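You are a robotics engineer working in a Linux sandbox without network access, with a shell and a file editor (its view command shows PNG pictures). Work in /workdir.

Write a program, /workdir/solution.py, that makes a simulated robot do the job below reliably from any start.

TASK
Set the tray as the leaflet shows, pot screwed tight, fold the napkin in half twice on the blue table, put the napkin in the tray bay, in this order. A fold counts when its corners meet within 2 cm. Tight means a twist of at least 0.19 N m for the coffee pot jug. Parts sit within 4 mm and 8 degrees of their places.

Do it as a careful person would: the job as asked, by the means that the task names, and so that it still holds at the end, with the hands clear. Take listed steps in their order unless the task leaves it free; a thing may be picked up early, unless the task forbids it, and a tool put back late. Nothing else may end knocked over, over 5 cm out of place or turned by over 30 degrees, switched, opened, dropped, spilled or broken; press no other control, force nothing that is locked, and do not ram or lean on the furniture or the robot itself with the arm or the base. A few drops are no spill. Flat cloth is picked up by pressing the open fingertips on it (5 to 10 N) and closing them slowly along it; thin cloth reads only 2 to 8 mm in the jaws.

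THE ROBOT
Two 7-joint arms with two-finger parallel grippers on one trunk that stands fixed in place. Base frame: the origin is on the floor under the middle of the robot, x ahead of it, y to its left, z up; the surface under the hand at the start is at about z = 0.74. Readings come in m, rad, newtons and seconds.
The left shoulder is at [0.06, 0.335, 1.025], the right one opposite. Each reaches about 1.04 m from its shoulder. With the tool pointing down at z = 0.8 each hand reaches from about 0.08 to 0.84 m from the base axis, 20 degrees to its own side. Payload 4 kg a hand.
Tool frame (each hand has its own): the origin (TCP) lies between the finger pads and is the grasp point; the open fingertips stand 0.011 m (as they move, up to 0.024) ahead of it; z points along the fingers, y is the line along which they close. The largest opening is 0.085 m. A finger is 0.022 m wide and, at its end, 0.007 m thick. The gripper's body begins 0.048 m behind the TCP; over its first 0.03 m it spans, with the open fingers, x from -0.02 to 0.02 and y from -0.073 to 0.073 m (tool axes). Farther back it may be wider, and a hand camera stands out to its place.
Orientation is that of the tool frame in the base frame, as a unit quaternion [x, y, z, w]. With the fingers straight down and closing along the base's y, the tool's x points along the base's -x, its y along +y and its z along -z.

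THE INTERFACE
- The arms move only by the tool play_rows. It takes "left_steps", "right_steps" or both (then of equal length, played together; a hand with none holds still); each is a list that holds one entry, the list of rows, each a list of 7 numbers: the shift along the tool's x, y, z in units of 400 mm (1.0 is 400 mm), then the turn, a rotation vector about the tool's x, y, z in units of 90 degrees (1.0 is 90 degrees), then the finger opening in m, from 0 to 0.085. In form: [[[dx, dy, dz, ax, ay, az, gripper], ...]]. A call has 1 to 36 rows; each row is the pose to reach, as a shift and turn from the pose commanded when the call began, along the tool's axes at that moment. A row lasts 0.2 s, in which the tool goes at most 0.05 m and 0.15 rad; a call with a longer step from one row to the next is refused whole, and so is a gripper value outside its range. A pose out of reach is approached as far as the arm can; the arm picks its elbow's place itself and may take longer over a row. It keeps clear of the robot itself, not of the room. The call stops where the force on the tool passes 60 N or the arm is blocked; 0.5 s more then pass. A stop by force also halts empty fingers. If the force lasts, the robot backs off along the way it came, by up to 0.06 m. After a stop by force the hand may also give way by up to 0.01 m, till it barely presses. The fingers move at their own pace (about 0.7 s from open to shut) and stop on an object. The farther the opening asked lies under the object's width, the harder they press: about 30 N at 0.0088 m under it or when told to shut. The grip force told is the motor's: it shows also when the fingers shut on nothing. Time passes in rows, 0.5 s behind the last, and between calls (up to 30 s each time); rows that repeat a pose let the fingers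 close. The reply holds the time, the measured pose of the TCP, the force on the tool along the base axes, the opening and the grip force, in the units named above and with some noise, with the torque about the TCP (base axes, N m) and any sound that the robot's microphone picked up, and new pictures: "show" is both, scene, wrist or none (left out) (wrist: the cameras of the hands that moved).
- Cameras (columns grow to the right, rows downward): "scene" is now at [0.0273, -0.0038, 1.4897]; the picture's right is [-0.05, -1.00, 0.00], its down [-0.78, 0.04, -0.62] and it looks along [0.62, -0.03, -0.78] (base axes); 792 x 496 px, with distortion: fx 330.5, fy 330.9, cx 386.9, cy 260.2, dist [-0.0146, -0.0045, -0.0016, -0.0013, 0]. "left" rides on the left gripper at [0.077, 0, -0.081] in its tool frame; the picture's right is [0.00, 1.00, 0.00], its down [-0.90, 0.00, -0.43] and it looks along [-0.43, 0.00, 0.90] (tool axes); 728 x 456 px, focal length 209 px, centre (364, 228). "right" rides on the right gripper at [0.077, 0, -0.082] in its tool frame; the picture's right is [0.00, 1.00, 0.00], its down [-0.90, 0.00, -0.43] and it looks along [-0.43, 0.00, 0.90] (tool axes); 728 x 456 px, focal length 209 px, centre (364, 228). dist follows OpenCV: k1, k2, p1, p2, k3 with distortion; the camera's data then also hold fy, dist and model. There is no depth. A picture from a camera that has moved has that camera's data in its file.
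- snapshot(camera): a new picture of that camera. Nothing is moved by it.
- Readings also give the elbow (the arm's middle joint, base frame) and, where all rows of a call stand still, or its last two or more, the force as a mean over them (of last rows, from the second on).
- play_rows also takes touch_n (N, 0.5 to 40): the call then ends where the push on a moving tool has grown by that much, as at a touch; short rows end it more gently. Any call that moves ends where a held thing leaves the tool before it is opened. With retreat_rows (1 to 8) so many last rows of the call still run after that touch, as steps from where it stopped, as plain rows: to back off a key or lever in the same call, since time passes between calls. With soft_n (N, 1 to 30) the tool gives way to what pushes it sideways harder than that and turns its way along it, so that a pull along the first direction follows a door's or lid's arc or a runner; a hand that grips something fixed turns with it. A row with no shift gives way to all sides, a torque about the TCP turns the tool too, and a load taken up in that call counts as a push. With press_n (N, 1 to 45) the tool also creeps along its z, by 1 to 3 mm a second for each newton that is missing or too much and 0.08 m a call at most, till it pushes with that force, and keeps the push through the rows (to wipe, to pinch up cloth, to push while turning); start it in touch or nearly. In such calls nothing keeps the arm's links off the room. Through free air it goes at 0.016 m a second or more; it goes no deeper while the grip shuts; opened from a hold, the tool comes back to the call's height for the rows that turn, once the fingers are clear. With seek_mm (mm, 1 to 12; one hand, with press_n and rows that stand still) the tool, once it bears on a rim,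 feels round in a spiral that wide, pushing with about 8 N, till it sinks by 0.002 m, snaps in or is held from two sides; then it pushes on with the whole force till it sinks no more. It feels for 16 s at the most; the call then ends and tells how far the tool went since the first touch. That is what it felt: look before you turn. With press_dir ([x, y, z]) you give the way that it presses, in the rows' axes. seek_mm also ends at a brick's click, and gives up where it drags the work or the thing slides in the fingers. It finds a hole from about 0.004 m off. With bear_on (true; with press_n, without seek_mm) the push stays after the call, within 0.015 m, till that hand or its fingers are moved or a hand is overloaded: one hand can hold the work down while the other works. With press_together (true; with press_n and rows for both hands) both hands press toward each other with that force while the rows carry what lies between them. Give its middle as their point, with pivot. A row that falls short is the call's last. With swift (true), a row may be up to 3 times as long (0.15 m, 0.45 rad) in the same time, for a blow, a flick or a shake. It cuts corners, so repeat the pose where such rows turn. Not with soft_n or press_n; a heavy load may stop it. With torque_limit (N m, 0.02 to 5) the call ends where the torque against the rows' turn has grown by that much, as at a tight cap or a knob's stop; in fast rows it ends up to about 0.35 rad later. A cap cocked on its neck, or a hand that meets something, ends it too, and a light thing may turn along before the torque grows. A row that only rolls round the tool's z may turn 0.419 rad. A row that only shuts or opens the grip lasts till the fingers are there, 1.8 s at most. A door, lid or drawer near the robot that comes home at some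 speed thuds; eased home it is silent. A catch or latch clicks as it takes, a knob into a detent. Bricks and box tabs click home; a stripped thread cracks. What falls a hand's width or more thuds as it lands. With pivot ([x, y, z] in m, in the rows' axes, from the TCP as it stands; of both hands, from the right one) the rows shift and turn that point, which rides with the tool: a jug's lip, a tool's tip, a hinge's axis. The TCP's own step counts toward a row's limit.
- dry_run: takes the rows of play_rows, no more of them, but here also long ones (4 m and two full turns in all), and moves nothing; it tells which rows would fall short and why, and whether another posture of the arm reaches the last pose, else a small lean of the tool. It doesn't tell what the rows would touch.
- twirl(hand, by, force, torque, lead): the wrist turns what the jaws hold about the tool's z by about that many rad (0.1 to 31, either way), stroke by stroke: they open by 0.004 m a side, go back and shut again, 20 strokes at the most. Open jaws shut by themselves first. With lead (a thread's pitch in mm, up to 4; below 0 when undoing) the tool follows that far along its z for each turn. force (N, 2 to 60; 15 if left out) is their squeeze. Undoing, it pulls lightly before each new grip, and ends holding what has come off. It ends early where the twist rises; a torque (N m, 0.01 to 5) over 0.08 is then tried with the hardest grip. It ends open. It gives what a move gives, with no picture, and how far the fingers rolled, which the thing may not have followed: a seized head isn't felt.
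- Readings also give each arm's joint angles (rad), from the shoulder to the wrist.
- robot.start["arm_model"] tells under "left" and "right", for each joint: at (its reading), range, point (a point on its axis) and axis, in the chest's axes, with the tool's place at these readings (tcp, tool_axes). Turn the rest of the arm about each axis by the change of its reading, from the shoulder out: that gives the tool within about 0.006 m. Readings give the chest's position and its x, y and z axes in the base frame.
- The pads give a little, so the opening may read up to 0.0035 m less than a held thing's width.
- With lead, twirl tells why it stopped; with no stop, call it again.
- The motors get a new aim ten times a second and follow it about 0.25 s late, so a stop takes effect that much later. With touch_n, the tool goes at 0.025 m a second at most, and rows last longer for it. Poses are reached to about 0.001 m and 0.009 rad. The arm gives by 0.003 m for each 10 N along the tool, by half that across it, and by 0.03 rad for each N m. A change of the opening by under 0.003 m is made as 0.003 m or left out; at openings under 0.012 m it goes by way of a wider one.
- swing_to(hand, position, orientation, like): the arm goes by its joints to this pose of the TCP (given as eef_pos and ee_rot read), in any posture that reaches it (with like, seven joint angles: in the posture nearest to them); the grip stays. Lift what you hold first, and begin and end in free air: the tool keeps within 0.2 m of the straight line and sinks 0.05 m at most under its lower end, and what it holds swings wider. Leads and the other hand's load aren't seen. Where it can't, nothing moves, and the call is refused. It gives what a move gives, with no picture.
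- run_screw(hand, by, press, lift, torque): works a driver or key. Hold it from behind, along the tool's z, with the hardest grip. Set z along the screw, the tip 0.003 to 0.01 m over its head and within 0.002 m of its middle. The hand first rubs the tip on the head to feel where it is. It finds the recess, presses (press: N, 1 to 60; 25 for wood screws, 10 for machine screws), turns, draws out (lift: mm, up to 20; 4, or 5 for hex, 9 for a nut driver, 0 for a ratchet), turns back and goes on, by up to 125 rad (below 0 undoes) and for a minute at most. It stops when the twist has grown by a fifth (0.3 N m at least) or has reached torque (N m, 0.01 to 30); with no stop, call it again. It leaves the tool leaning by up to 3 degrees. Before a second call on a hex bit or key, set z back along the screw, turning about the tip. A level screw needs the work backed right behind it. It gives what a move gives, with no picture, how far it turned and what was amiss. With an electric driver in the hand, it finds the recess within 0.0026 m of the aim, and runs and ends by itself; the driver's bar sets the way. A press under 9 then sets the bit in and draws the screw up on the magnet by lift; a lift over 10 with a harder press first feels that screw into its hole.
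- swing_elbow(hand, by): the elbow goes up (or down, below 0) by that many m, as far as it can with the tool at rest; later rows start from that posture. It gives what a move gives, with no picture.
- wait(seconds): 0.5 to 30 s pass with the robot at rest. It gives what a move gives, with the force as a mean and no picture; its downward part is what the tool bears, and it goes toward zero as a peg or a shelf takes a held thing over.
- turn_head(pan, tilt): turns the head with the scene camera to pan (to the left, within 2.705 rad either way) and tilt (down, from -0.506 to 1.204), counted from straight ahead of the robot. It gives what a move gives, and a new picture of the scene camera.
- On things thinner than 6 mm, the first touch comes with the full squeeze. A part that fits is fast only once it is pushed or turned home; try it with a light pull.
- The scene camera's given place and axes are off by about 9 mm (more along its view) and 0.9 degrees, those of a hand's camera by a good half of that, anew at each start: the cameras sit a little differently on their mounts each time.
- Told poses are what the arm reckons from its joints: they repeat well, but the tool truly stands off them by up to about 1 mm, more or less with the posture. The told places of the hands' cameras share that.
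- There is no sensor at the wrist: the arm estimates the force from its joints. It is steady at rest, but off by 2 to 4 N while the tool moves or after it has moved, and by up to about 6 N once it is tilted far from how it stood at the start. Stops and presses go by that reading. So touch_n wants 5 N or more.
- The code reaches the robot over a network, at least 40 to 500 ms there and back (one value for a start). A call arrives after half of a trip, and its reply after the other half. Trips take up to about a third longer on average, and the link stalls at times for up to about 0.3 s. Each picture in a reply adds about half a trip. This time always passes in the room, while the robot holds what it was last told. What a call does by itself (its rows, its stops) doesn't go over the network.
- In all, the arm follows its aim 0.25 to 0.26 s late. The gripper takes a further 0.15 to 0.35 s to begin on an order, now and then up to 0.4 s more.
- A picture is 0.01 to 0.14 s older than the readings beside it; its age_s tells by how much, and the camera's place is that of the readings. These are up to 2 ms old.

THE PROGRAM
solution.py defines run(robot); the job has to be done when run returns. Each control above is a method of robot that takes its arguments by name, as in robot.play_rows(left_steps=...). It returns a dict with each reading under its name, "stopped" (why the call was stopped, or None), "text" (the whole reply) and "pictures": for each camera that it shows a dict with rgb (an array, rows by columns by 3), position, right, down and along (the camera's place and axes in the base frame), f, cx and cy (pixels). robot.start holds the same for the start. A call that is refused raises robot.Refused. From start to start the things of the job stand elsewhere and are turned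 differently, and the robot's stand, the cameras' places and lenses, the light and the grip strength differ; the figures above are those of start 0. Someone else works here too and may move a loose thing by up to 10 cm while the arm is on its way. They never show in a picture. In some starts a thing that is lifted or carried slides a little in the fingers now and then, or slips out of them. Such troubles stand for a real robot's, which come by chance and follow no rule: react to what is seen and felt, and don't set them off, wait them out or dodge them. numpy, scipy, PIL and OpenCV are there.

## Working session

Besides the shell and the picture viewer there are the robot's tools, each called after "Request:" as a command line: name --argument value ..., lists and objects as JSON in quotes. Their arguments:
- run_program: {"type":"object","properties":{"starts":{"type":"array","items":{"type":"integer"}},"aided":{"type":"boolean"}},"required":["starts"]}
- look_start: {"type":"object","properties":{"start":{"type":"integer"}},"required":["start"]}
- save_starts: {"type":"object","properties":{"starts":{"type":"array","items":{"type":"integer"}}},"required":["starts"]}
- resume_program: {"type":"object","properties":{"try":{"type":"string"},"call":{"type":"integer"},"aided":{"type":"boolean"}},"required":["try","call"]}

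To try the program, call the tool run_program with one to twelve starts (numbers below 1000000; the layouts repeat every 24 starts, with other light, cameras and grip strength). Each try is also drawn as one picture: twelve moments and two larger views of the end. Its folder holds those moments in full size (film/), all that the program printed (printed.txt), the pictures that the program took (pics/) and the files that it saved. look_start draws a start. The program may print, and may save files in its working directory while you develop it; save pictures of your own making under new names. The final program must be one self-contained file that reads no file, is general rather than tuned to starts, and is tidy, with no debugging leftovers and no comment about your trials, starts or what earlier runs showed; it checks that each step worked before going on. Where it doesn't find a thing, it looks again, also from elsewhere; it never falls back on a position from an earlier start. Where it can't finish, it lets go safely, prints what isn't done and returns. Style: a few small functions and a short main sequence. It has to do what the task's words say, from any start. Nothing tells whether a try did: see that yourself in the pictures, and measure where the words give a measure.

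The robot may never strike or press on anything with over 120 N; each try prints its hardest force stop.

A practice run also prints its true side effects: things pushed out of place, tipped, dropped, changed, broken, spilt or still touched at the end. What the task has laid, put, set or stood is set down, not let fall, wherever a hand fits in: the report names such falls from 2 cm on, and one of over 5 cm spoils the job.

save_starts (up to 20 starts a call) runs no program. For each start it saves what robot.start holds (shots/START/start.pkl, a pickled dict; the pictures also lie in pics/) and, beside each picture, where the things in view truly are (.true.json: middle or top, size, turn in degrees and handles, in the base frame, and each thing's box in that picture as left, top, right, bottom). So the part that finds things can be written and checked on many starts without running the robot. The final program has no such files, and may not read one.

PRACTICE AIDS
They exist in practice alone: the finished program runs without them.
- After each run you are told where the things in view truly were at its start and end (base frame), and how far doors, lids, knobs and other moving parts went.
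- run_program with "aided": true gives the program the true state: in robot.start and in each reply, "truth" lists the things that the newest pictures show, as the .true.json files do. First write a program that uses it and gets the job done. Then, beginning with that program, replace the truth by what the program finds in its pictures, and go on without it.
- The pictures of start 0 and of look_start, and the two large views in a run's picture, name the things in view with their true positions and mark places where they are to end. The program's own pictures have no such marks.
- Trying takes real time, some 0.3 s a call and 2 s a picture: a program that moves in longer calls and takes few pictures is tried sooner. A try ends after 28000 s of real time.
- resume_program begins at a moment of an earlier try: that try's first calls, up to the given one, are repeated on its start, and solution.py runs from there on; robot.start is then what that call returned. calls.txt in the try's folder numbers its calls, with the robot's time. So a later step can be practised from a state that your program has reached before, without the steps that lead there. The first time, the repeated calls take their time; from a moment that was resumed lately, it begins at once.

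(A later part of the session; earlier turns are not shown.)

View /workdir/runs/052_start2026/film.png

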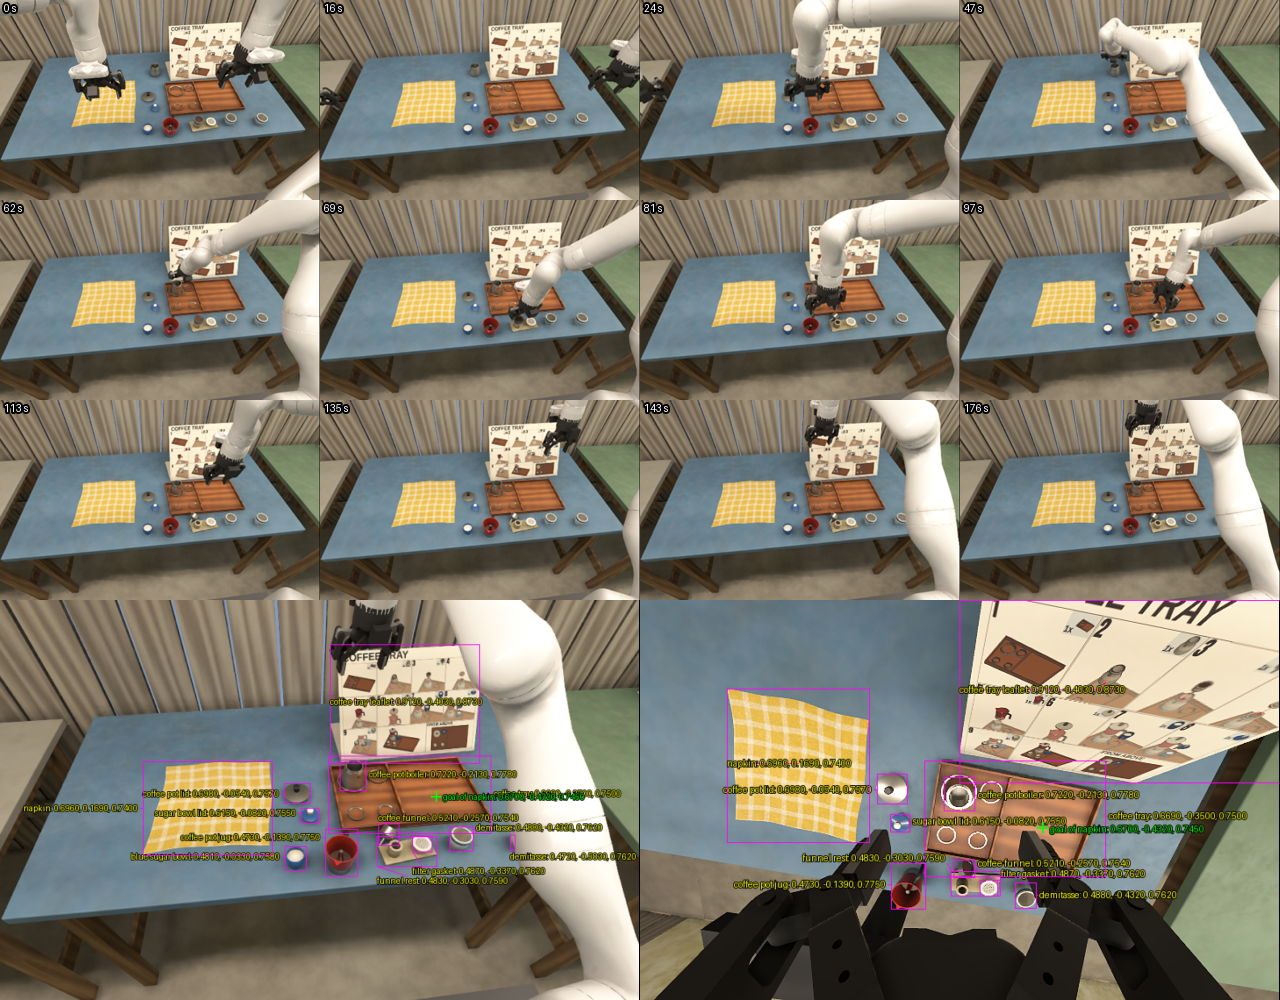

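```bash
cd /workdir; cut -c1-200 runs/052_start2026/calls.txt | head -80; ls runs/052_start2026 runs/052_start2026/pics; cat src/f_tray.py
```

```text
1 8.1 s swing_to
2 16.5 s swing_to
3 16.6 s snapshot
4 16.9 s snapshot
5 19.6 s play_rows
6 19.8 s snapshot
7 20.1 s snapshot
8 23.6 s play_rows
9 23.8 s snapshot
10 24.0 s snapshot
11 26.4 s play_rows
12 26.5 s snapshot
13 26.8 s snapshot
14 28.9 s play_rows
15 29.1 s snapshot
16 29.3 s snapshot
17 32.3 s play_rows
18 32.5 s snapshot
19 32.7 s snapshot
20 46.7 s play_rows
21 46.9 s snapshot
22 48.3 s play_rows
23 49.7 s play_rows
24 51.0 s play_rows
25 54.9 s play_rows
26 55.1 s snapshot
27 56.3 s play_rows
28 57.7 s play_rows
29 59.7 s play_rows
30 62.4 s play_rows
31 62.5 s snapshot
32 66.6 s play_rows
33 66.7 s snapshot
34 68.9 s play_rows
35 70.4 s play_rows
36 72.4 s play_rows
37 74.0 s play_rows
38 75.7 s play_rows
39 77.9 s play_rows
40 78.1 s snapshot
41 81.1 s play_rows
42 81.3 s snapshot
43 84.0 s play_rows
44 84.2 s snapshot
45 97.3 s play_rows
46 98.4 s play_rows
47 99.8 s play_rows
48 101.3 s play_rows
49 106.1 s play_rows
50 108.9 s play_rows
51 110.0 s play_rows
52 113.2 s swing_to
53 117.1 s play_rows
54 117.3 s snapshot
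55 120.3 s play_rows
56 120.4 s snapshot
57 122.8 s play_rows
58 123.0 s snapshot
59 134.8 s play_rows
60 134.9 s snapshot
61 139.4 s play_rows
62 139.6 s snapshot
63 142.8 s play_rows
64 142.9 s snapshot
65 174.4 s play_rows
66 175.9 s play_rows
runs/052_start2026:
calls.txt
film
film.png
pics
printed.txt
solution.py

runs/052_start2026/pics:
000_left.json
000_left.png
000_right.json
000_right.png
000_scene.json
000_scene.png
005_left.json
005_left.png
006_right.json
006_right.png
008_left.json
008_left.png
009_right.json
009_right.png
012_left.json
012_left.png
013_right.json
013_right.png
015_left.json
015_left.png
016_right.json
016_right.png
019_left.json
019_left.png
020_right.json
020_right.png
022_left.json
022_left.png
023_right.json
023_right.png
026_right.json
026_right.png
032_right.json
032_right.png
038_right.json
038_right.png
040_right.json
040_right.png
049_right.json
049_right.png
052_right.json
052_right.png
054_right.json
054_right.png
067_right.json
067_right.png
070_right.json
070_right.png
072_right.json
072_right.png
075_right.json
075_right.png
077_right.json
077_right.png
080_right.json
080_right.png
# ---------------------------------------------------------------- setting the tray

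def pick_up(arm, table, part, goal):
    """Grips the part where it is seen just before. Returns the tool's axes for setting it down at the goal."""
    kind, opening = part.kind, min(OPEN, part.kind.width + 0.02)
    for _ in range(6):
        lean, heading, put_heading = plan_grips(arm, part, goal, table.posts(part))
        p, R = grip_pose(kind, part.foot, heading, lean, part.tilt)
        travel(arm, p + 0.05 * UP, R, opening, table.posts())
        if norm(arm.p - p - 0.05 * UP) + 0.1 * norm(turn_between(arm.R, R)) > 0.02:
            arm.unwind()
        elif part.tilt.any() or table.find(arm, part):
            p, R = grip_pose(kind, part.foot, heading, lean, part.tilt)
            arm.go(p + 0.02 * UP, R, step=0.015)
            if arm.go(p, R, step=0.006, touch_n=8):
                arm.go(grip=kind.width - kind.squeeze)
                log('grip', kind.name, 'lean', lean, 'h', heading, put_heading, 'w', arm.width - kind.width, arm.holds)
                if arm.holds and abs(arm.width - kind.width + 0.001) < 0.005:
                    arm.load = part
                    part.foot = part.foot - arm.R[:, 1] * (arm.R[:, 1] @ (part.foot - arm.p))
                    return facing(put_heading, lean)
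            release(arm, opening)
            table.search(arm, part)
    raise Failed(f"the {kind.name} could not be gripped")


def release(arm, opening):
    arm.load = None
    move({arm: [(arm.p, arm.R, opening), (arm.p + 0.05 * UP, arm.R, opening)]}, step=0.02)


def pose_for(arm, foot, R):
    """The tool's pose, near the axes R, at which its load stands upright with its foot at this place."""
    R = turn(-tilt_of(R @ arm.R.T @ turn(arm.load.tilt) @ UP)) @ R
    return foot + R @ arm.R.T @ (arm.p - arm.load.foot), R


def put_down(arm, table, part, seat, R):
    """Carries the held part over its seat, sees how it lies in the fingers and lowers it till it rests."""
    for attempt in range(6):
        arrived = travel(arm, *pose_for(arm, seat() + 0.018 * UP, R), arm.grip, table.posts(part))
        if not arm.holds:
            return
        if not (arrived and table.find_held(arm, part) and norm(part.tilt) < 0.03) and attempt < 5:
            continue
        p, R = pose_for(arm, seat(), arm.R)
        arm.go(level(p, arm.p[2]), R)
        if arm.go(p + 0.009 * UP, R, step=0.005, touch_n=8):
            arm.go(p - 0.005 * UP, R, step=0.0025, touch_n=6)
        log('down', part.kind.name, 'high', arm.p[2] - p[2], 'F', arm.force, arm.holds)
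        if not arm.holds or arm.p[2] - p[2] < (0.010 if part.kind.name == "funnel" else 0.003) or attempt >= 2:
            return


def set_part(arm, table, part, seat):
    """Brings a part to its seat, a function that gives the place of its foot, and checks that it sits there."""
    kind = part.kind
    for _ in range(7):
        put_down(arm, table, part, seat, pick_up(arm, table, part, seat()))
        slipped = not arm.holds
        release(arm, min(OPEN, kind.width + 0.012))
        if slipped:
            part.foot = level(part.foot, seat()[2])
            table.search(arm, part)
        else:
            part.foot, part.tilt = seat(), np.zeros(3)
            table.find(arm, part, 0.005, 0.008)
        log('off', kind.name, part.foot - seat())
        if norm((part.foot - seat()) * [1, 1, 0.6]) < 0.0035 and norm(part.tilt) < 0.1:
            part.foot = level((part.foot + seat()) / 2, seat()[2])
            return
    raise Failed(f"the {kind.name} is not in its place")


def stroke_range(arm, jug):
    """The least lean at which the hand can sweep about a right angle around the jug, and the ends of that sweep."""
    ahead = bearing(jug.foot - arm.shoulder)
    for lean in np.arange(0, 0.75, 0.05):
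        sweep = 0.0
        while sweep < 1.2 and all(arm.reaches(p + 0.025 * UP, R) for p, R in (
                grip_pose(jug.kind, jug.foot, ahead + side * (sweep + 0.05), lean) for side in (1, -1))):
            sweep += 0.05
        if sweep > 0.85:
            return lean, ahead - sweep, ahead + sweep
    raise Failed("the pot is out of reach")


def stroke(arm, jug, angle, sink=0.0, press=0):
    """Grips the jug between its handle and spout and turns it clockwise by as much of the angle as one sweep gives.

    It sinks by `sink` for each radian, or is gripped deep and pressed down with `press` newtons.
    Returns the angle made and the twist that was felt at its end.
    """
    def at(heading, rise, grip):
        return (*grip_pose(jug.kind, jug.foot + rise * UP, heading, lean), grip)

    lean, least, most = stroke_range(arm, jug)
    heading = next(h for h in np.linspace(most, least, 50) if clear_of_handle(h, jug.handle))
    angle = min(angle, heading - least)
    move({arm: [at(heading, 0.025, OPEN), at(heading, -0.022 if press else 0, OPEN)]}, step=0.03)
    arm.go(grip=0.0 if press else jug.kind.width - jug.kind.squeeze)
    options = dict(press_n=press, press_dir=(-UP @ arm.R).tolist()) if press else {}
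    if press:
        arm.go(**options)
    rise, twist = arm.p[2] - at(heading, 0, 0)[0][2], arm.torque[2]
    steps = line(0, angle, 1 + int(angle / (0.06 if press else 0.125)))
    move({arm: [at(heading - step, rise - sink * step, arm.grip) for step in steps]}, **options)
    angle, twist = wrap(heading - bearing(arm.R[:, 0])), arm.torque[2] - twist
    log('stroke', lean, heading, angle, 'w', arm.width, 'F', arm.force, 'T', arm.torque, twist, 'rise', rise)
    jug.handle, jug.foot = jug.handle - angle, jug.foot - sink * angle * UP
    arm.go(grip=OPEN)
    for rise in (0.015, 0.025):
        arm.go(*at(heading - angle, rise, OPEN), step=0.03)
    return angle, twist


def spin_jug(arm, jug, angle, sink=0.0):
    for _ in range(16):
        if angle > 0.03:
            angle -= stroke(arm, jug, angle, sink)[0]


def reach_over(arm, table, jug, direction):
    """Brings the open hand just above the jug, with its camera as far to that side as it goes."""
    lean, least, most = stroke_range(arm, jug)
    pose = grip_pose(jug.kind, jug.foot + 0.03 * UP, np.clip(direction, least, most), lean)
    if norm((arm.p - jug.foot)[:2]) > 0.03 or arm.wrist_flipped:
        travel(arm, *pose, OPEN, table.posts())
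    arm.go(*pose, OPEN)


def screw_jug(arm, table, jug, boiler):
    """Runs the jug down its thread, then tightens it while pressing the pot down, so that the boiler holds."""
    reach_over(arm, table, jug, bearing(arm.R[:, 0]))
    spin_jug(arm, jug, 12.2, sink=0.0005)
    firm_strokes = 0
    for _ in range(8):
        table.fit_part([View(arm)], jug, 0.003, 0.003)
        jug.foot = level((jug.foot + table.ring(0)) / 2, boiler.foot[2] + 0.057)
        firm_strokes += stroke(arm, jug, 0.8, press=18)[1] > 0.28
        if firm_strokes == 3:
            return
    raise Failed("the jug is not tight")


def point_handle(arm, table, jug, direction, within):
    """Turns the whole pot till its handle points that way; only clockwise, which cannot loosen the jug."""
    for _ in range(6):
        reach_over(arm, table, jug, direction)
        fit_handle([View(arm)], jug)
        if abs(wrap(direction - jug.handle)) < within:
            return
        spin_jug(arm, jug, (jug.handle - direction) % (2 * np.pi))
    raise Failed("the pot's handle does not point as the leaflet shows")


def set_pot(arm, table):
    boiler, funnel, gasket, jug, lid = table.parts[:5]
    set_part(arm, table, boiler, lambda: table.ring(0))
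    set_part(arm, table, funnel, lambda: boiler.foot + 0.018 * UP)
    set_part(arm, table, gasket, lambda: boiler.foot + 0.0635 * UP)
    set_part(arm, table, jug, lambda: boiler.foot + 0.062 * UP)
    screw_jug(arm, table, jug, boiler)
    point_handle(arm, table, jug, table.heading, 0.4)
    set_part(arm, table, lid, lambda: jug.foot + 0.064 * UP)


def set_china(arm, table):
    """Sets the sugar bowl and the cups; only then may the pot's handle point over the bowl."""
    jug, _, bowl, lid, cup, other_cup = table.parts[3:]
    set_part(arm, table, bowl, lambda: table.ring(1))
    set_part(arm, table, lid, lambda: bowl.foot + 0.029 * UP)
    set_part(arm, table, cup, lambda: table.ring(2))
    set_part(arm, table, other_cup, lambda: table.ring(3))
    point_handle(arm, table, jug, table.heading - np.pi / 2, 0.07)
```

```bash
cd /workdir; cat src/b_kinds.py src/c_plan.py src/e_table.py
```

```text
# ---------------------------------------------------------------- the things

# radius, height: the part's size.  stands: the heights that its foot may stand at.
# width, low, squeeze, lean: its grip's width, the height of the pads' lowest corner, their squeeze, the least lean.
# side, circles: its profile and the circles that show from above, as (radius, height) in mm.
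# grey: how much its edges show in brightness rather than in colour.
# patch, tint: a circle on it and that circle's brightness, redness and blueness, as logs against the table's.
Kind = namedtuple("Kind", "name radius height stands width low squeeze lean side circles grey patch tint")
KINDS = [
    Kind("boiler", 0.036, 0.064, [TABLE], 0.054, 0.0435, 0.010, 0.3,
         [(35, 0), (35.5, 22), (27, 42), (27, 55), (23.5, 64)],
         [(20.8, 64), (23.5, 64), (27, 56), (35, 12), (19.8, 4)], 1.0, (8, 64), (-0.7, 0.24, -0.24)),
    Kind("funnel", 0.023, 0.049, [TABLE + 0.0145, TABLE], 0.046, 0.039, 0.005, 0.2,
         [(3.2, 0), (3.2, 19), (18.7, 27), (18.7, 47.5)],
         [(16.6, 49), (23, 49)], 1.0, (8, 49), (-0.5, 0.41, -0.26)),
    Kind("gasket", 0.023, 0.006, [TABLE + 0.019, TABLE], 0.046, 0.001, 0.005, 0.2,
         [(22.8, 0), (22.8, 6)],
         [(22.8, 6), (22.8, 2), (16.8, 6)], 1.0, (8, 6), (0.41, 0.19, -0.17)),
    Kind("jug", 0.037, 0.070, [TABLE], 0.073, 0.055, 0.010, 0.2,
         [(27, 0), (27, 21), (36.5, 70)],
         [(35, 70), (33.6, 70), (36, 70), (27, 21), (4.5, 58)], 0.4, (28, 70), (-1.15, 1.37, -0.31)),
    Kind("pot lid", 0.036, 0.034, [TABLE], 0.016, 0.019, 0.010, 0.2,
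         [(32, 0), (36, 8), (7, 17), (8.5, 33)],
         [(36, 8), (9, 31.5), (7, 34.5)], 1.0, (28, 10), (-0.03, 0.23, -0.2)),
    Kind("sugar bowl", 0.025, 0.036, [TABLE], 0.050, 0.012, 0.006, 0.3,
         [(17, 0), (24, 13), (25, 24), (23, 36)],
         [(19.5, 36), (23, 36), (19.5, 27), (24.5, 26)], 0.0, (8, 30), (0.47, 0.2, -0.18)),
    Kind("bowl lid", 0.023, 0.030, [TABLE], 0.016, 0.017, 0.008, 0.3,
         [(18, 0), (23, 8), (7, 15), (8, 29)],
         [(23, 8.5), (8.5, 27), (5, 30)], 0.4, (19, 10), (-0.14, -0.13, 0.22)),
    Kind("cup", 0.025, 0.044, [TABLE], 0.049, 0.028, 0.006, 0.3,
         [(16, 0), (21.5, 15), (23.3, 33), (24.2, 40), (24.8, 44)],
         [(24.8, 44), (21, 44), (13.5, 4)], 1.0, (8, 44), (-0.18, 0.25, -0.24)),
]
STAND = Kind("funnel stand", 0.018, 0.039, [TABLE], 0, 0, 0, 0, [],
             [(16.1, 39), (10.2, 39)], 1.0, (13, 39), (0.32, 0.23, -0.28))

# The tray's rings (x, y from its middle, inner and outer radius, in mm): the pot's, the bowl's and the cups'.
RINGS = np.array([(52.5, 138, 37, 42), (66, 63, 22.7, 26.4), (-61.5, 148, 19.7, 24), (-61.5, 68, 19.7, 24)])
TRAY_FLOOR, TRAY_TINT = TABLE + 0.0055, (-0.17, 0.59, -0.47)
HEADINGS = np.radians(np.arange(-180, 180, 10))
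# Where the left and the right hand first look from: place, heading and lean.
SURVEY = np.array([
    [(0.45, 0.45, 1.00, 0.3, 0.25), (0.45, -0.55, 1.00, -0.3, 0.1)],
    [(0.45, 0.35, 1.00, -0.9, 0.1), (0.43, -0.33, 1.00, 0.2, 0.1)],
    [(0.50, 0.45, 0.97, 0.8, 0.2), (0.45, -0.10, 1.00, 0.0, 0.15)],
    [(0.62, 0.42, 0.98, 0.0, 0.5), (0.62, -0.05, 0.98, 0.9, 0.45)],
    [(0.62, 0.25, 0.98, -0.7, 0.45), (0.64, -0.28, 0.95, 0.0, 0.5)],
    [(0.42, 0.55, 1.00, 0.3, 0.1), (0.58, -0.40, 0.97, -0.8, 0.2)],
])


class Part:
    """A part: the middle of its foot, its tilt as a turn vector and, for the jug, the bearing of its handle."""

    def __init__(self, kind, foot):
        self.kind, self.foot, self.tilt, self.handle = kind, foot, np.zeros(3), None

    def follow(self, before, after, spin):
        """Moves along with a hand that has gone from one place to another and turned."""
        self.foot, self.tilt = after + spin @ (self.foot - before), tilt_of(spin @ turn(self.tilt) @ UP)
        if self.handle is not None:
            self.handle = bearing(spin @ toward(self.handle))


# ---------------------------------------------------------------- planning

def hand_boxes(opening):
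    """Boxes (least and most x, y, z in the tool frame) that fill one half of the gripper, its camera and the wrist."""
    pad, tip = opening * 500, tip_reach(opening) * 1000
    return np.array([(-11, 11, pad, pad + 7, tip - 6, tip), (-11, 11, pad, pad + 13, tip - 37, tip - 6),
                     (-17, 17, pad, pad + 32, -48, tip - 37), (-20, 20, 0, pad / 3 + 61, -78, -48),
                     (-55, 92, 0, 25, -110, -78), (-38, 38, 0, 60, -110, -78),
                     (-45, 85, 0, 45, -180, -150)]).reshape(-1, 3, 2) / 1000


@functools.lru_cache
def hand_points(opening):
    """Points that fill the gripper, its camera and the wrist, in the tool frame."""
    grids = [np.meshgrid(*(np.linspace(a, b, 2 + int((b - a) / 0.016)) for a, b in box)) for box in hand_boxes(opening)]
    half = np.concatenate([np.reshape(grid, (3, -1)).T for grid in grids])
    return np.concatenate([half, half * [1, -1, 1]])


def clearances(points, posts):
    """The least gap between each point and upright posts (x, y, radius, top), up to 0.012."""
    across = distance.cdist(points[:, :2], posts[:, :2]) - posts[:, 2]
    return np.maximum(across, points[:, None, 2] - posts[:, 3]).min(1, initial=0.012)


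def grip_pose(kind, foot, heading, lean, tilt=(0, 0, 0)):
    """The tool's pose when it holds a part whose foot is at `foot`; heading and lean count as if that stood upright."""
    R = turn(tilt) @ facing(heading, lean)
    height = kind.low + 0.008 * np.cos(lean) + 0.011 * np.sin(lean)
    return foot + turn(tilt) @ (height * UP) - R[:, 2] * (tip_reach(kind.width) - 0.008), R


def rate_grip(arm, p, R, opening, posts):
    """How good a grip is: in reach also when raised, clear of other things, level and not far from straight ahead."""
    points, aside = p + hand_points(min(OPEN, opening)) @ R.T, abs(wrap(bearing(R[:, 0]) - bearing(p - arm.shoulder)))
    if not (arm.reaches(p, R) and arm.reaches(p + 0.05 * UP, R)) or points[:, 2].min() < TABLE:
        return -1.0
    awkward = 0.002 * aside + 0.02 * (abs(bearing(R[:, 0])) > 1.93) + 0.1 * abs(R[2, 1])
    return clearances(points, posts).min() - awkward


def clear_of_handle(heading, handle):
    """Whether jaws that close across the heading miss the jug's handle and spout."""
    return handle is None or abs(wrap(handle - heading, np.pi)) < 0.9


def plan_grips(arm, part, goal, posts):
    """The lean, and the headings for picking up and for setting down, that leave the most room."""
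    plans, kind = [], part.kind
    for lean in np.arange(max(kind.lean, norm(part.tilt) - 0.6), 1.35, 0.1):
        pick = max((rate_grip(arm, *grip_pose(kind, part.foot, h, lean, part.tilt), kind.width + 0.02, posts), h)
                   for h in HEADINGS if clear_of_handle(h, part.handle))
        put = max((rate_grip(arm, *grip_pose(kind, goal, h, lean), kind.width + 0.012, posts), h) for h in HEADINGS)
        plans.append((pick[0] + put[0] + min(pick[0], put[0]) - 0.015 * lean, lean, pick[1], put[1]))
    if not plans or max(plans)[0] < -0.5:
        raise Failed(f"the {kind.name} lies so that it cannot be gripped")
    return max(plans)[1:]


def lowest_clear(points, posts, gap):
    """How far points must be raised to pass the table and the posts by `gap`."""
    posts = posts[norm(posts[:, :2] - points[:, :2].mean(0)) < 0.25]
    over = distance.cdist(points[:, :2], posts[:, :2]) < posts[:, 2] + 0.011
    return (np.where(over, posts[:, 3], TABLE).max(1, initial=TABLE) - points[:, 2]).max() + gap


def travel(arm, p, R, grip, posts):
    """Takes the hand to a pose, clear of the posts. A load goes low and slowly, and stays above what is under it."""
    if arm.wrist_flipped and not arm.load:
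        arm.unwind()
    body, gap, step = hand_points(max(arm.width, grip)), 0.035, 0.04
    if arm.load:
        rim = arm.load.kind.radius * toward(np.arange(12) * np.pi / 6)
        rims = arm.load.foot + np.r_[rim, rim + arm.load.kind.height * UP] @ turn(-arm.load.tilt)
        body, gap, step = np.r_[body, (rims - arm.p) @ arm.R], 0.012, 0.025
    spin, across = turn_between(arm.R, R), toward(bearing(p - arm.p) + np.pi / 2)
    shares = np.linspace(0, 1, 3 + int(max(norm(p - arm.p) / (0.7 * step), norm(spin) / 0.12)))
    axes, ways = [turn(spin * share) @ arm.R for share in shares], []
    for bow in (0, 0.05, -0.05, 0.1, -0.1, 0.16, -0.16):
        for wave in (0, 0.04, -0.04):
            aside = bow * np.sin(np.pi * shares) + wave * np.sin(2 * np.pi * shares)
            track = arm.p + np.outer(shares, p - arm.p) + np.outer(aside, across)
            track[:, 0] = np.maximum(track[:, 0], min(arm.p[0], p[0], 0.55))
            need = np.array([lowest_clear(level(q) + body @ S.T, posts, gap) for q, S in zip(track, axes)])
            keep = [0, -1] if arm.load else slice(None)
            need[keep] = np.maximum(need[keep], track[keep, 2])
            need = ndimage.maximum_filter1d(need, 3)
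            track[:, 2] = (need - 1.5 * norm(track[:, None, :2] - track[:, :2])).max(1)
            cost = track[:, 2].mean() + 0.2 * norm(np.diff(track, axis=0)).sum()
            ways.append((cost + sum(not arm.reaches(q, S) for q, S in zip(track, axes)), track))
    poses = [(q, S, grip) for q, S in zip(min(ways, key=lambda way: way[0])[1], axes)]
    return move({arm: poses if arm.load else poses + [(p, R, grip)]}, step=step)


# ---------------------------------------------------------------- what stands on the table

def tray_strokes():
    rings = [circle_strokes([(inner, 5.7), (outer, 5.7)], 24) + [x / 1000, y / 1000, 0] for x, y, inner, outer in RINGS]
    rims = [strokes_along([(x, y, 14.5), (-x, y, 14.5), (-x, -y, 14.5), (x, -y, 14.5), (x, y, 14.5)], 14) / 1000
            for x, y in ((114.5, 194.5), (109.5, 188.5))]
    return np.concatenate(rings + rims)


def fit_handle(views, jug):
    """Sees where the jug's handle and spout point, favouring the bearing that they were thought to have."""
    sides = np.r_[strokes_along([(-35.5, 8.5, 70), (-46, 0, 70)], 6), strokes_along([(39, 5, 60), (60, 5, 60)], 8)]
    known, before = jug.handle is not None, jug.handle or 0.0
    axes = turn(jug.tilt) @ turn(before * UP)
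    _, spin, mark = fit(views, np.r_[sides, sides * [1, -1, 1]] / 1000, jug.foot, axes, (0, 0, 0, 0, 0, np.pi),
                        jug.kind.grey, doubt=1.5 * known)
    jug.handle = before + spin @ axes[:, 2]
    log('  handle', mark, np.degrees(wrap(before)), np.degrees(wrap(jug.handle)), [t['yaw'] for t in LAST['truth'] if 'jug' in t['name']])


def survey(left, right, offset):
    """Pictures of the whole table, the left and the right hand's by turns."""
    views = []
    for places in SURVEY:
        poses = {arm: [(place[:3] + offset, facing(*place[3:]), OPEN)] for arm, place in zip((left, right), places)}
        if views:
            move(poses)
        else:
            for arm, [(p, R, _)] in poses.items():
                arm.swing(p, R, POSTURE)
        views += [View(left), View(right)]
    return views


def look_around(arm, spot, posts, wide):
    """Pictures of a spot from three places above it."""
    heading, views = bearing(spot - arm.shoulder), []
    for way in ((-0.4, -1, 0), (-0.4, 1, 0), (0.6, 0, 0)):
        aim = level(spot, TABLE) + wide * turn(heading * UP) @ way
        poses = [(aim - R @ [0.03, 0, 0.1 + wide], R) for R in (facing(heading, 0.1 * k) for k in range(7))]
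        poses += [(poses[-1][0] - 0.02 * k * toward(heading), poses[-1][1]) for k in range(15)]
        travel(arm, *next((pose for pose in poses if arm.reaches(*pose)), poses[0]), OPEN, posts)
        views.append(View(arm))
    return views


class Table:
    """What is known of the things on the table."""

    def __init__(self, left, right):
        views = survey(left, right, 0)
        calibrate(views[::2])
        calibrate(views[1::2])
        if not self.take_stock(views):
            if not self.take_stock(views + survey(left, right, np.array([0.04, -0.04, -0.03]))):
                raise Failed("the tray, one of its parts or the napkin is not to be seen")

    def take_stock(self, views):
        """Finds the tray, the parts, the table's front edge and what is in the way. True if all are there."""
        cells = lattice(np.array([0.7, -0.05, TABLE]), (0.4, 0.75, 0), 0.003)[:, :, 0]
        tints = [view.tints(cells) for view in views]
        usual, bare = np.nanmedian(tints[1::2], 0), np.any([alike(seen, 0, 0.15) for seen in tints], 0)
        if not (self.find_tray(views[1::2], cells[largest_patch(alike(usual, TRAY_TINT, 0.2))])
                and self.find_parts(views[1::2])):
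            return False
        self.edge = np.median(cells[largest_patch(bare).argmax(0), 0, 0][abs(cells[0, :, 1] - 0.1) < 0.35]) - 0.003
        self.napkin = napkin_corners(views[::2], np.array([0.65, 0.28, 0]), 0.002)
        behind = (cells[..., 0] > self.tray[0] + 0.135) & (abs(cells[..., 1] - self.tray[1]) < 0.25)
        tall = ndimage.binary_opening(~bare & behind, np.ones((25, 25)))
        self.fixed = [(x, y, 0.01, 1.0) for x, y, _ in cells[::7, ::7][tall[::7, ::7]]]
        funnel, gasket = self.parts[1:3]
        stand = funnel.foot if funnel.foot[2] > TABLE + 0.01 else max(
            sightings(views[1::2], STAND, gasket.foot, (0.09, 0.09), STAND.stands),
            key=lambda seen: seen[0] - 10 * abs(norm((seen[1] - gasket.foot)[:2]) - 0.07))[1]
        self.stand = Part(STAND, level(stand, TABLE))
        self.fixed += [(*stand[:2], STAND.radius, TABLE + STAND.height), (*gasket.foot[:2], 0.015, gasket.foot[2])]
        return self.napkin is not None

    def find_tray(self, views, wood):
        if len(wood) < 3000:
            return False
        middle, sides, angle = cv2.minAreaRect(np.float32(wood[:, :2]))
        heading = np.radians(angle) + (np.pi / 2 if sides[0] > sides[1] else 0)
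        marks = []
        for self.heading in (heading, heading + np.pi):
            self.tray = level(middle, TRAY_FLOOR)
            marks.append((self.fit_tray(views, 0.012, 0.02), self.heading, self.tray))
        mark, self.heading, self.tray = max(marks, key=lambda seen: seen[0])
        return mark > 0.2

    def fit_tray(self, views, reach, swivel):
        axes = turn(self.heading * UP)
        place, spin, mark = fit(views, tray_strokes(), self.tray, axes, (reach, reach, 0, 0, 0, swivel))
        if mark > 0.15:
            self.tray, self.heading = place, self.heading + spin[2]
        return mark

    def find_parts(self, views):
        seen = [(mark, foot, kind) for kind in KINDS
                for mark, foot in sightings(views, kind, np.array([0.68, -0.2, 0]), (0.32, 0.58), kind.stands)]
        wanted, parts = KINDS + KINDS[-1:], []
        for mark, foot, kind in sorted(seen, key=lambda sighting: -sighting[0]):
            if mark > 0.13 and kind in wanted and all(norm((foot - part.foot)[:2]) > 0.04 for part in parts):
                wanted.remove(kind)
                parts.append(Part(kind, foot))
                self.fit_part(views, parts[-1], 0.002, 0)
        self.parts = sorted(parts, key=lambda part: (KINDS.index(part.kind), -part.foot[1]))
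        return not wanted

    def fit_part(self, views, part, reach, rise):
        """Sets an upright part's place right by the views. False if they do not show it near there."""
        kind, strokes = part.kind, circle_strokes(part.kind.circles)
        foot, _, mark = fit(views, strokes, part.foot, np.eye(3), (reach, reach, rise, 0, 0, 0), kind.grey, doubt=1)
        log('  fit', kind.name, mark)
        if mark < 0.2:
            return False
        part.foot = foot
        if kind.name == "jug":
            fit_handle(views, part)
        return True

    def find(self, arm, part, reach=0.008, rise=0):
        """Looks at the upright part from where the hand is, or else around. True if it was about where expected."""
        before = part.foot
        if self.fit_part([View(arm)], part, reach, rise):
            return norm(part.foot - before) < 0.012
        self.search(arm, part)
        return False

    def search(self, arm, part):
        """Looks for the part, standing or fallen, around its last known place."""
        kind, spot, views = part.kind, part.foot, []
        others = [other for other in [*self.parts, self.stand] if other is not part]
        others = np.array([(*other.foot[:2], other.kind.radius, other.foot[2] + other.kind.height) for other in others])
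        for wide in (0.1, 0.2):
            views += look_around(arm, spot, self.posts(), wide)
            standing = sorted(sightings(views, kind, spot, (wide + 0.04,) * 2, [*kind.stands, TRAY_FLOOR, spot[2]]),
                              key=lambda sighting: -sighting[0])
            poses, found = resting_poses(views, kind, spot, wide, [TABLE, TRAY_FLOOR, TABLE, TRAY_FLOOR, spot[2]]), []
            poses = np.r_[[[*(foot + heart(kind)), 0, 0, 0] for _, foot in standing[:4]],
                          poses[clearances(poses[:, :3], others) > -0.003]]
            while len(poses) and len(found) < 14:
                pose, mark = fit_pose(views, kind, poses[0])
                inside_other = clearances(pose[None, :3], others)[0] < -0.003
                found.append((mark - 0.7 * norm((pose[:3] - spot)[:2]) - 0.25 * inside_other, pose))
                poses = poses[norm(poses[:, :3] - poses[0, :3]) + 0.02 * norm(poses[:, 3:] - poses[0, 3:]) > 0.016]
            mark, pose = max(found, key=lambda seen: seen[0])
            log('  search', kind.name, mark, pose)
            if mark > 0.4 - wide:
                part.tilt, part.handle = pose[3:] * (norm(pose[3:]) > 0.1), None
                part.foot = pose[:3] - turn(part.tilt) @ heart(kind)
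                if kind.name == "jug":
                    fit_handle(views, part)
                return
        raise Failed(f"the {kind.name} is not to be seen")

    def find_held(self, arm, part):
        """Sees how the part lies in the fingers, and where the tray is. False if it is not there."""
        kind, views, axes = part.kind, [View(arm)], turn(bearing(arm.R[:, 0]) * UP)
        top, tipped = kind.height * UP, turn(part.tilt)
        strokes = (circle_strokes(kind.circles) - top) @ tipped.T @ axes
        upright, _, _ = fit(views, strokes, part.foot + tipped @ top - 0.006 * UP, axes, (0.008, 0.002, 0.013, 0, 0, 0),
                            kind.grey, doubt=0.5)
        place, spin, mark = fit(views, strokes, upright, axes, [0.0009] * 3 + [0.2, 0.3, 0], kind.grey, doubt=1)
        if norm(spin) > 0.045:
            upright, tipped = place, turn(spin) @ tipped
        part.foot, part.tilt = upright - tipped @ top, tilt_of(tipped @ UP)
        self.fit_tray(views, 0.004, 0.002)
        log('  held', kind.name, mark, spin)
        return mark > 0.2

    def bay(self):
        return self.on_tray(0, -0.082)

    def ring(self, number):
        return self.on_tray(*RINGS[number, :2] / 1000)

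    def on_tray(self, x, y):
        return self.tray + turn(self.heading * UP) @ [x, y, 0]

    def posts(self, but=None):
        """All that a hand must keep clear of, as upright posts (x, y, radius, top); but for one part and its stack."""
        walls = strokes_along([(112, 27), (112, 192), (-112, 192), (-112, 27), (112, 27), (112, -192), (-112, -192),
                               (-112, 27)], 8)[:, 0] / 1000
        posts = self.fixed + [(*self.on_tray(x, y)[:2], 0.012, TABLE + 0.02) for x, y in walls]
        for part in self.parts:
            if but is None or norm((part.foot - but.foot)[:2]) > 0.01:
                top = part.foot[2] + part.kind.height
                posts.append((*part.foot[:2], part.kind.radius, top))
                if part.handle is not None:
                    posts += [(*(part.foot + r * toward(part.handle))[:2], 0.009, top) for r in (-0.038, 0.045, 0.058)]
        return np.array(posts)
```

```bash
cd /workdir; cat src/d_view.py
```

```text
# ---------------------------------------------------------------- pictures

def lattice(middle, reach, step):
    """Evenly spaced points that lie within `reach` of the middle along each axis."""
    counts = np.floor(np.divide(reach, step) + 1e-6)
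    axes = np.meshgrid(*(np.arange(-count, count + 1) for count in counts), indexing="ij")
    return middle + np.stack(axes, -1) * step


def sample(image, pixels):
    """The image's values at pixels of any layout."""
    flat = np.float32(pixels).reshape(-1, 2)
    rows = np.resize(flat, (len(flat) // 1024 + 1, 1024, 2))
    values = cv2.remap(image, rows, None, cv2.INTER_LINEAR).reshape(-1, *image.shape[2:])
    return np.float32(values[:len(flat)].reshape(*pixels.shape[:-1], *image.shape[2:]))


def edges_of(rgb, grey):
    """Edges as complex numbers with twice their direction and a size near 1 along their crests."""
    logs = cv2.GaussianBlur(np.log(rgb + np.float32(25)), (0, 0), 0.9)
    shade, edges, strength = (1 - grey) * logs.mean(2), 0, 0
    for layer in cv2.split(logs):
        slope = cv2.Sobel(layer - shade, -1, 1, 0, scale=0.125) + 1j * cv2.Sobel(layer - shade, -1, 0, 1, scale=0.125)
        edges, strength = edges + slope ** 2, strength + abs(slope) ** 2
    return edges / (cv2.dilate(strength, np.ones((5, 5))) + (0.006 * (1 + grey)) ** 2)


class View:
    """A picture from a hand's camera, doubled in size."""

    def __init__(self, arm):
        picture = arm.robot.snapshot(camera=arm.name)["pictures"][arm.name]
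        self.arm, self.p, self.R, self.width = arm, arm.p, arm.R, arm.width
        self.lens = np.array([[picture["f"], 0, picture["cx"] - 0.5],
                              [0, picture["f"], picture["cy"] - 0.5], [0, 0, 0.5]]) + np.outer([0.25, 0.25, 0], UP)
        self.told_eye = np.array(picture["position"])
        self.told_axes = Rotation.from_matrix(np.column_stack([picture[k] for k in ("right", "down", "along")]))
        self.rgb = cv2.resize(picture["rgb"], None, fx=2, fy=2, interpolation=cv2.INTER_CUBIC)[:760]
        logs = np.log(self.rgb[:520:4, ::4].reshape(-1, 3) + 10.0)
        blueness = np.where(logs[:, 2] > 4.2, logs[:, 2] - logs[:, 0], -1)
        self.table, self.known_edges = np.median(logs[blueness >= np.quantile(blueness, 0.8)], 0), {}
        self.mask_fingers()

    def mask_fingers(self):
        self.clear = np.ones(self.rgb.shape[:2], np.uint8)
        for box in hand_boxes(self.width)[:4]:
            for half in (1, -1):
                corners = np.reshape(np.meshgrid(*box), (3, -1)).T * [1, half, 1]
                cv2.fillConvexPoly(self.clear, cv2.convexHull(np.int32(self.pixels(self.p + corners @ self.R.T))), 0)
        self.clear = cv2.erode(self.clear, np.ones((9, 9)), borderValue=0)

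    def camera(self):
        """The camera's place and its matrix from directions to pixels, set right by what is known of its mount."""
        twist = turn(self.R @ self.arm.twist)
        eye = self.p + twist @ (self.told_eye - self.p + self.R @ self.arm.shift)
        return eye, self.lens @ (twist @ self.told_axes.as_matrix()).T

    def pixels(self, points):
        eye, matrix = self.camera()
        seen = (points - eye) @ matrix.T
        return seen[..., :2] / np.maximum(seen[..., 2:], 0.003)

    def edges(self, grey):
        """The picture's edges, packed into two layers of bytes."""
        if grey not in self.known_edges:
            self.known_edges[grey] = np.uint8(128.5 + 127 * edges_of(self.rgb, grey)[..., None].view(np.float32))
        return self.known_edges[grey]

    def tints(self, points):
        """Brightness, redness and blueness at the points, as logs against the table's; NaN where hidden."""
        pixels = self.pixels(points)
        tints = (np.log(sample(self.rgb, pixels) + 10) - self.table) @ [[1 / 3, 1, 0], [1 / 3, -1, -1], [1 / 3, 0, 1]]
        return np.where(sample(self.clear, pixels)[..., None] > 0, np.float32(tints), np.nan)

    def rays(self, pixels):
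        return unit(np.c_[pixels, np.ones(len(pixels))] @ np.linalg.inv(self.camera()[1]).T)


def rate(views, strokes, grey=1.0):
    """How well sets of short strokes (set, stroke, end, xyz) lie on edges in the views, from 0 to 1."""
    total, seen = 0.0, 0.15 * strokes.shape[1]
    for view in views:
        pixels = view.pixels(strokes)
        way, clear = (pixels[:, :, 1] - pixels[:, :, 0]) @ [1, -1j], sample(view.clear, pixels[:, :, 0])
        edges = (sample(view.edges(grey), pixels[:, :, 0]) - 128) @ [1, 1j] / 127
        total -= (clear * (edges * way ** 2).real / (abs(way) ** 2 + 1e-12)).sum(1)
        seen += clear.sum(1)
    return total / seen


def climb(merit, guesses, spread):
    """The best-rated point near the best of the guesses, and its rating."""
    dice = np.random.default_rng(0)
    marks = np.concatenate([merit(guesses[first:first + 200]) for first in range(0, len(guesses), 200)])
    for scale in 0.72 ** np.arange(7):
        best = np.argsort(-marks)[:10]
        tries = guesses[best].repeat(15, 0) + dice.normal(size=(15 * len(best), len(spread))) * spread * scale
        guesses, marks = np.r_[guesses[best], tries], np.r_[marks[best], merit(tries)]
    return guesses[marks.argmax()], marks.max()


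def strokes_along(corners, count):
    """Short strokes along the lines from corner to corner."""
    starts, ends = np.array(corners[:-1])[:, None, None], np.array(corners[1:])[:, None, None]
    shares = (np.arange(count)[:, None, None] + [[0.5], [0.52]]) / count
    return np.concatenate(starts + shares * (ends - starts))


def fit_pads(views, reach):
    """Shifts the camera on its mount till the finger pads lie where the pictures show them."""
    view = copy.copy(views[0])
    view.clear = np.ones_like(view.clear)
    view.known_edges = {1: sum(np.float32(other.edges(1)) for other in views) / len(views)}
    pad = np.r_[strokes_along([(10.7, 44, -26), (10.7, 49.8, -26)], 8),
                strokes_along([(10.7, 49.8, -24), (10.7, 49.8, 8.3), (10.7, 43.1, 8.3), (-11.3, 43.1, 8.3),
                               (-11.3, 43.1, -24)], 12)] / 1000
    pads = view.p + np.r_[pad, pad * [1, -1, 1]] @ view.R.T
    shift, _ = climb(lambda shifts: rate([view], pads - (shifts @ view.R.T)[:, None, None]),
                     lattice(0, [reach] * 3, [0.001, 0.001, 0.002]).reshape(-1, 3), [0.001] * 3)
    view.arm.shift = view.arm.shift + shift
    for view in views:
        view.mask_fingers()


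def shared_spots(views):
    """For each pair of views, the pixels of spots on the table that both show."""
    sift, spots, pairs = cv2.SIFT_create(2000, contrastThreshold=0.008), [], []
    cells = lattice(level(np.mean([view.p for view in views], 0), TABLE) + 0.12 * X, (0.39, 0.45, 0), 0.0015)[:, :, 0]
    for view in views:
        pixels = view.pixels(cells)
        clear = cv2.erode(np.uint8(sample(view.clear, pixels)), np.ones((9, 9)))
        keys, looks = sift.detectAndCompute(np.uint8(sample(view.rgb, pixels).mean(2)), clear)
        places = cv2.KeyPoint_convert(keys) - 0.25
        found = view.pixels(cells[0, 0] + 0.0015 * places @ [Y, X])
        for other, other_places, other_found, other_looks in spots:
            near = np.uint8(distance.cdist(places, other_places) < 24)
            alike = [two[0] for two in cv2.BFMatcher().knnMatch(looks, other_looks, k=2, mask=near)
                     if len(two) == 2 and two[0].distance < 0.7 * two[1].distance]
            pairs.append((view, found[[m.queryIdx for m in alike]], other, other_found[[m.trainIdx for m in alike]]))
        spots.append((view, places, found, looks))
    return pairs


def calibrate(views):
    """Finds how the camera sits on its mount: the pads tell its shift, rays that must cross tell its twist."""
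    def misses(twist):
        arm.twist, errors = twist, []
        for view, pixels, other, other_pixels in pairs:
            base, ray = unit(other.camera()[0] - view.camera()[0]), other.rays(other_pixels)
            normal = np.cross(base, view.rays(pixels))
            errors.append((normal * ray).sum(1) / np.hypot(norm(normal), norm(np.cross(base, ray))))
        return np.concatenate(errors)

    arm = views[0].arm
    fit_pads(views, 0.02)
    pairs = shared_spots(views)
    for scale in (0.01, 0.003):
        arm.twist = least_squares(misses, arm.twist, loss="cauchy", f_scale=scale, x_scale=0.01).x
        fit_pads(views, 0.004)


# ---------------------------------------------------------------- finding parts

def circle_strokes(circles, count=32):
    angles = np.arange(count)[:, None] * 2 * np.pi / count + [0, 0.02]
    return np.concatenate([radius * toward(angles + i) + z * UP for i, (radius, z) in enumerate(circles)]) / 1000


def circle_votes(views, radius, cells, grey):
    """For each of the level cells, how well a circle around it shows in the views."""
    edges, seen, cell = 0.0, 1.0, norm(cells[0, 1] - cells[0, 0])
    for view in views:
        pixels = view.pixels(cells)
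        clear = sample(view.clear, pixels)
        edges, seen = edges + clear * edges_of(sample(view.rgb, pixels), grey), seen + clear
    spokes = lattice(0, [radius + 2 * cell] * 2, cell) @ [1j, 1]
    ring = np.exp(-((abs(spokes) - radius) / cell) ** 2 - 2j * np.angle(spokes))
    return signal.fftconvolve(edges / seen, ring / abs(ring).sum(), "same").real


def tint_at(views, points):
    """The usual tint of these points in the views that show them."""
    tints = np.median([view.tints(points) for view in views], 1)
    return np.nan_to_num(np.nanmedian(tints, 0))


def sightings(views, kind, middle, reach, stands):
    """The most likely places of such a part within reach of the middle, each with its rating."""
    (radius, height), strokes, found = kind.circles[0], circle_strokes(kind.circles), []
    for z in stands:
        cells = lattice(level(middle, z + height / 1000), (*reach, 0), 0.0015)[:, :, 0]
        votes = circle_votes(views, radius / 1000, cells, kind.grey)
        votes[votes < ndimage.maximum_filter(votes, 15)] = 0
        for cell in cells.reshape(-1, 3)[np.argsort(-votes, None)[:10]]:
            feet = lattice(level(cell, z), (0.002, 0.002, 0), 0.001).reshape(-1, 3)
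            marks = rate(views, feet[:, None, None] + strokes, kind.grey)
            foot = feet[marks.argmax()]
            off_tint = tint_at(views, foot + circle_strokes([kind.patch])[:, 0]) - kind.tint
            found.append((marks.max() - 0.6 * norm(off_tint * [0.3, 1, 1]) / (1 + abs(kind.tint[1])), foot))
    return found


def fit(views, strokes, origin, axes, reach, grey=1.0, doubt=0.0):
    """Shifts and turns strokes from the origin till they lie best on edges: their place, turn vector and rating.

    The strokes and the reach (three shifts, three turns) count in the given axes.
    """
    def merit(poses):
        points = origin + (poses[:, None, :3] + strokes.reshape(-1, 3) @ turn(-poses[:, 3:])) @ axes.T
        return rate(views, points.reshape(len(poses), -1, 2, 3), grey) - doubt * abs(poses) @ [2, 2, 1, 0.2, 0.2, 0.15]

    steps = np.repeat([0.001, 0.02], 3)
    pose, mark = climb(merit, lattice(0, reach, steps).reshape(-1, 6), 0.8 * np.minimum(steps, reach))
    return origin + axes @ pose[:3], axes @ pose[3:], mark


def heart(kind):
    """The way from an upright part's foot to the middle of its bulk."""
    radii, heights = np.transpose(kind.side) / 1000
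    return np.average(heights, weights=radii ** 2) * UP


def outmost(kind, axes, ways):
    """The points, from its heart, at which a part with these axes reaches farthest along these ways."""
    radii, heights = np.transpose(kind.side) / 1000 - [[0], [heart(kind)[2]]]
    along = (ways * axes).sum(-1, keepdims=True)
    across = ways - along * axes + 1e-9
    rim = (norm(across)[..., None] * radii + along * heights).argmax(-1)[..., None]
    return heights[rim] * axes + radii[rim] * unit(across)


def standing_out(view, points):
    """How unlike both the table and the tray these points look, from 0 to 1; NaN where hidden."""
    tints = view.tints(points)[..., None, :] - [(0, 0, 0), TRAY_TINT]
    return np.clip((norm(tints * [0.2, 1, 1]) / [0.12, 0.2]).min(-1) - 0.7, 0, 1)


def rate_poses(view, kind, hearts, axes, weight):
    """How well a part's rims and sides lie on edges in these poses, plus `weight` times how its outline stands out."""
    sight = unit(hearts - view.camera()[0])
    side, from_above = unit(np.cross(axes, sight)), np.clip(-(sight * axes).sum(1), 0, 1)
    frames = np.stack([np.cross(side, axes), side, axes], 1)[:, None]
    rings, wall = circle_strokes(kind.side, 16), strokes_along([(0, *corner) for corner in kind.side], 4) / 1000
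    top, flank = (rate([view], hearts[:, None, None] + (strokes - heart(kind)) @ frames, kind.grey) for strokes in (
        circle_strokes(kind.circles, 16), np.r_[rings[rings[:, 0, 0] < 0], wall, wall * [1, -1, 1]]))
    ways = toward(np.arange(12) * np.pi / 6)[:, :2] @ np.stack([side, np.cross(sight, side)], 1)
    outline = hearts[:, None] + outmost(kind, axes[:, None], ways)
    steps = standing_out(view, outline[:, :, None] + ways[:, :, None] * np.c_[[-0.006, -0.002, 0.002, 0.006]])
    contrast = np.nan_to_num(steps @ [0.5, 0.5, -0.5, -0.5], nan=0.2).mean(1)
    return from_above * top + (1 - from_above) * flank + weight * contrast


def resting_poses(views, kind, spot, reach, floors):
    """Poses (heart, tilt) in which a part may rest near the spot at the floors' heights, the likeliest first."""
    dice, count = np.random.default_rng(len(views)), int(3e6 * reach)
    tilts = (1.3 if kind.name == "gasket" else 2.4) * dice.random((count, 1)) * toward(2 * np.pi * dice.random(count))
    axes, hearts = Rotation.from_rotvec(tilts).apply(UP), spot + dice.uniform(-reach, reach, (count, 3))
    hearts[:, 2] = dice.choice(floors, count) + dice.uniform(0, 0.005, count) - outmost(kind, axes, -UP)[:, 2]
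    likely = np.flatnonzero(np.nan_to_num([standing_out(view, hearts) for view in views], nan=0.5).mean(0) > 0.4)
    marks = np.concatenate([np.mean([rate_poses(view, kind, hearts[some], axes[some], 1) for view in views], 0)
                            for some in np.array_split(likely, len(likely) // 1000 + 1)])
    return np.c_[hearts, tilts][likely[np.argsort(0.15 / reach * norm((hearts[likely] - spot)[:, :2]) - marks)]]


def fit_pose(views, kind, pose):
    """Shifts and tips a part from a pose (heart, tilt) till it suits the views best: that pose and its rating."""
    def merit(poses):
        hearts, axes = poses[:, :3], turn(poses[:, 3:])[..., 2]
        sunk = np.maximum(TABLE - (hearts + outmost(kind, axes, -UP))[:, 2], 0)
        return np.mean([rate_poses(view, kind, hearts, axes, 0.4) for view in views], 0) - 30 * sunk

    for spread in (0.004, 0.002):
        pose, mark = climb(merit, pose[None], spread * np.array([1, 1, 0.7, 45, 45, 0]))
    return pose, mark


def alike(tints, tint, within):
    return norm((tints - tint) * [0.25, 1, 1]) < within


def largest_patch(mask):
    labels = ndimage.label(mask)[0]
    return labels == 1 + np.argmax(np.bincount(labels.ravel(), minlength=2)[1:])
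```

```bash
cd /workdir; cat dev/mont.py; rm -f v/m.png; python - <<'E'
from PIL import Image
names=['040','049','052','054','067','070','072','075','077']
ims=[Image.open(f'runs/052_start2026/pics/{n}_right.png') for n in names]
W,H=ims[0].size
m=Image.new('RGB',(W*3//1,H*3))
for i,im in enumerate(ims): m.paste(im,((i%3)*W,(i//3)*H))
m.save('v/m.png')
E
ls runs/052_start2026/film
```

```text
import sys,cv2,numpy as np
def mont(files,out,cols=2,crop=None,scale=1.0,label=True):
    import os; files=[f for f in files if not isinstance(f,str) or os.path.exists(f)]
    ims=[]
    for f in files:
        im=cv2.imread(f) if isinstance(f,str) else f
        if crop: im=im[crop[1]:crop[3],crop[0]:crop[2]]
        if scale!=1: im=cv2.resize(im,None,fx=scale,fy=scale,interpolation=cv2.INTER_CUBIC if scale>1 else cv2.INTER_AREA)
        im=im.copy()
        if label and isinstance(f,str): cv2.putText(im,f[-32:],(3,12),0,0.42,(0,255,255),1)
        ims.append(im)
    h=max(i.shape[0] for i in ims);w=max(i.shape[1] for i in ims)
    rows=(len(ims)+cols-1)//cols
    M=np.zeros((rows*h,cols*w,3),np.uint8)
    for k,i in enumerate(ims): M[k//cols*h:k//cols*h+i.shape[0],k%cols*w:k%cols*w+i.shape[1]]=i
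    cv2.imwrite(out,M)
if __name__=='__main__':
    import argparse
    a=argparse.ArgumentParser();a.add_argument('out');a.add_argument('files',nargs='+');a.add_argument('-c',type=int,default=2);a.add_argument('-s',type=float,default=1);a.add_argument('--crop')
    a=a.parse_args();mont(a.files,a.out,a.c,[int(x) for x in a.crop.split(',')] if a.crop else None,a.s)
00_0s.png
01_16s.png
02_24s.png
03_47s.png
04_62s.png
05_69s.png
06_81s.png
07_97s.png
08_113s.png
09_135s.png
10_143s.png
11_176s.png
```

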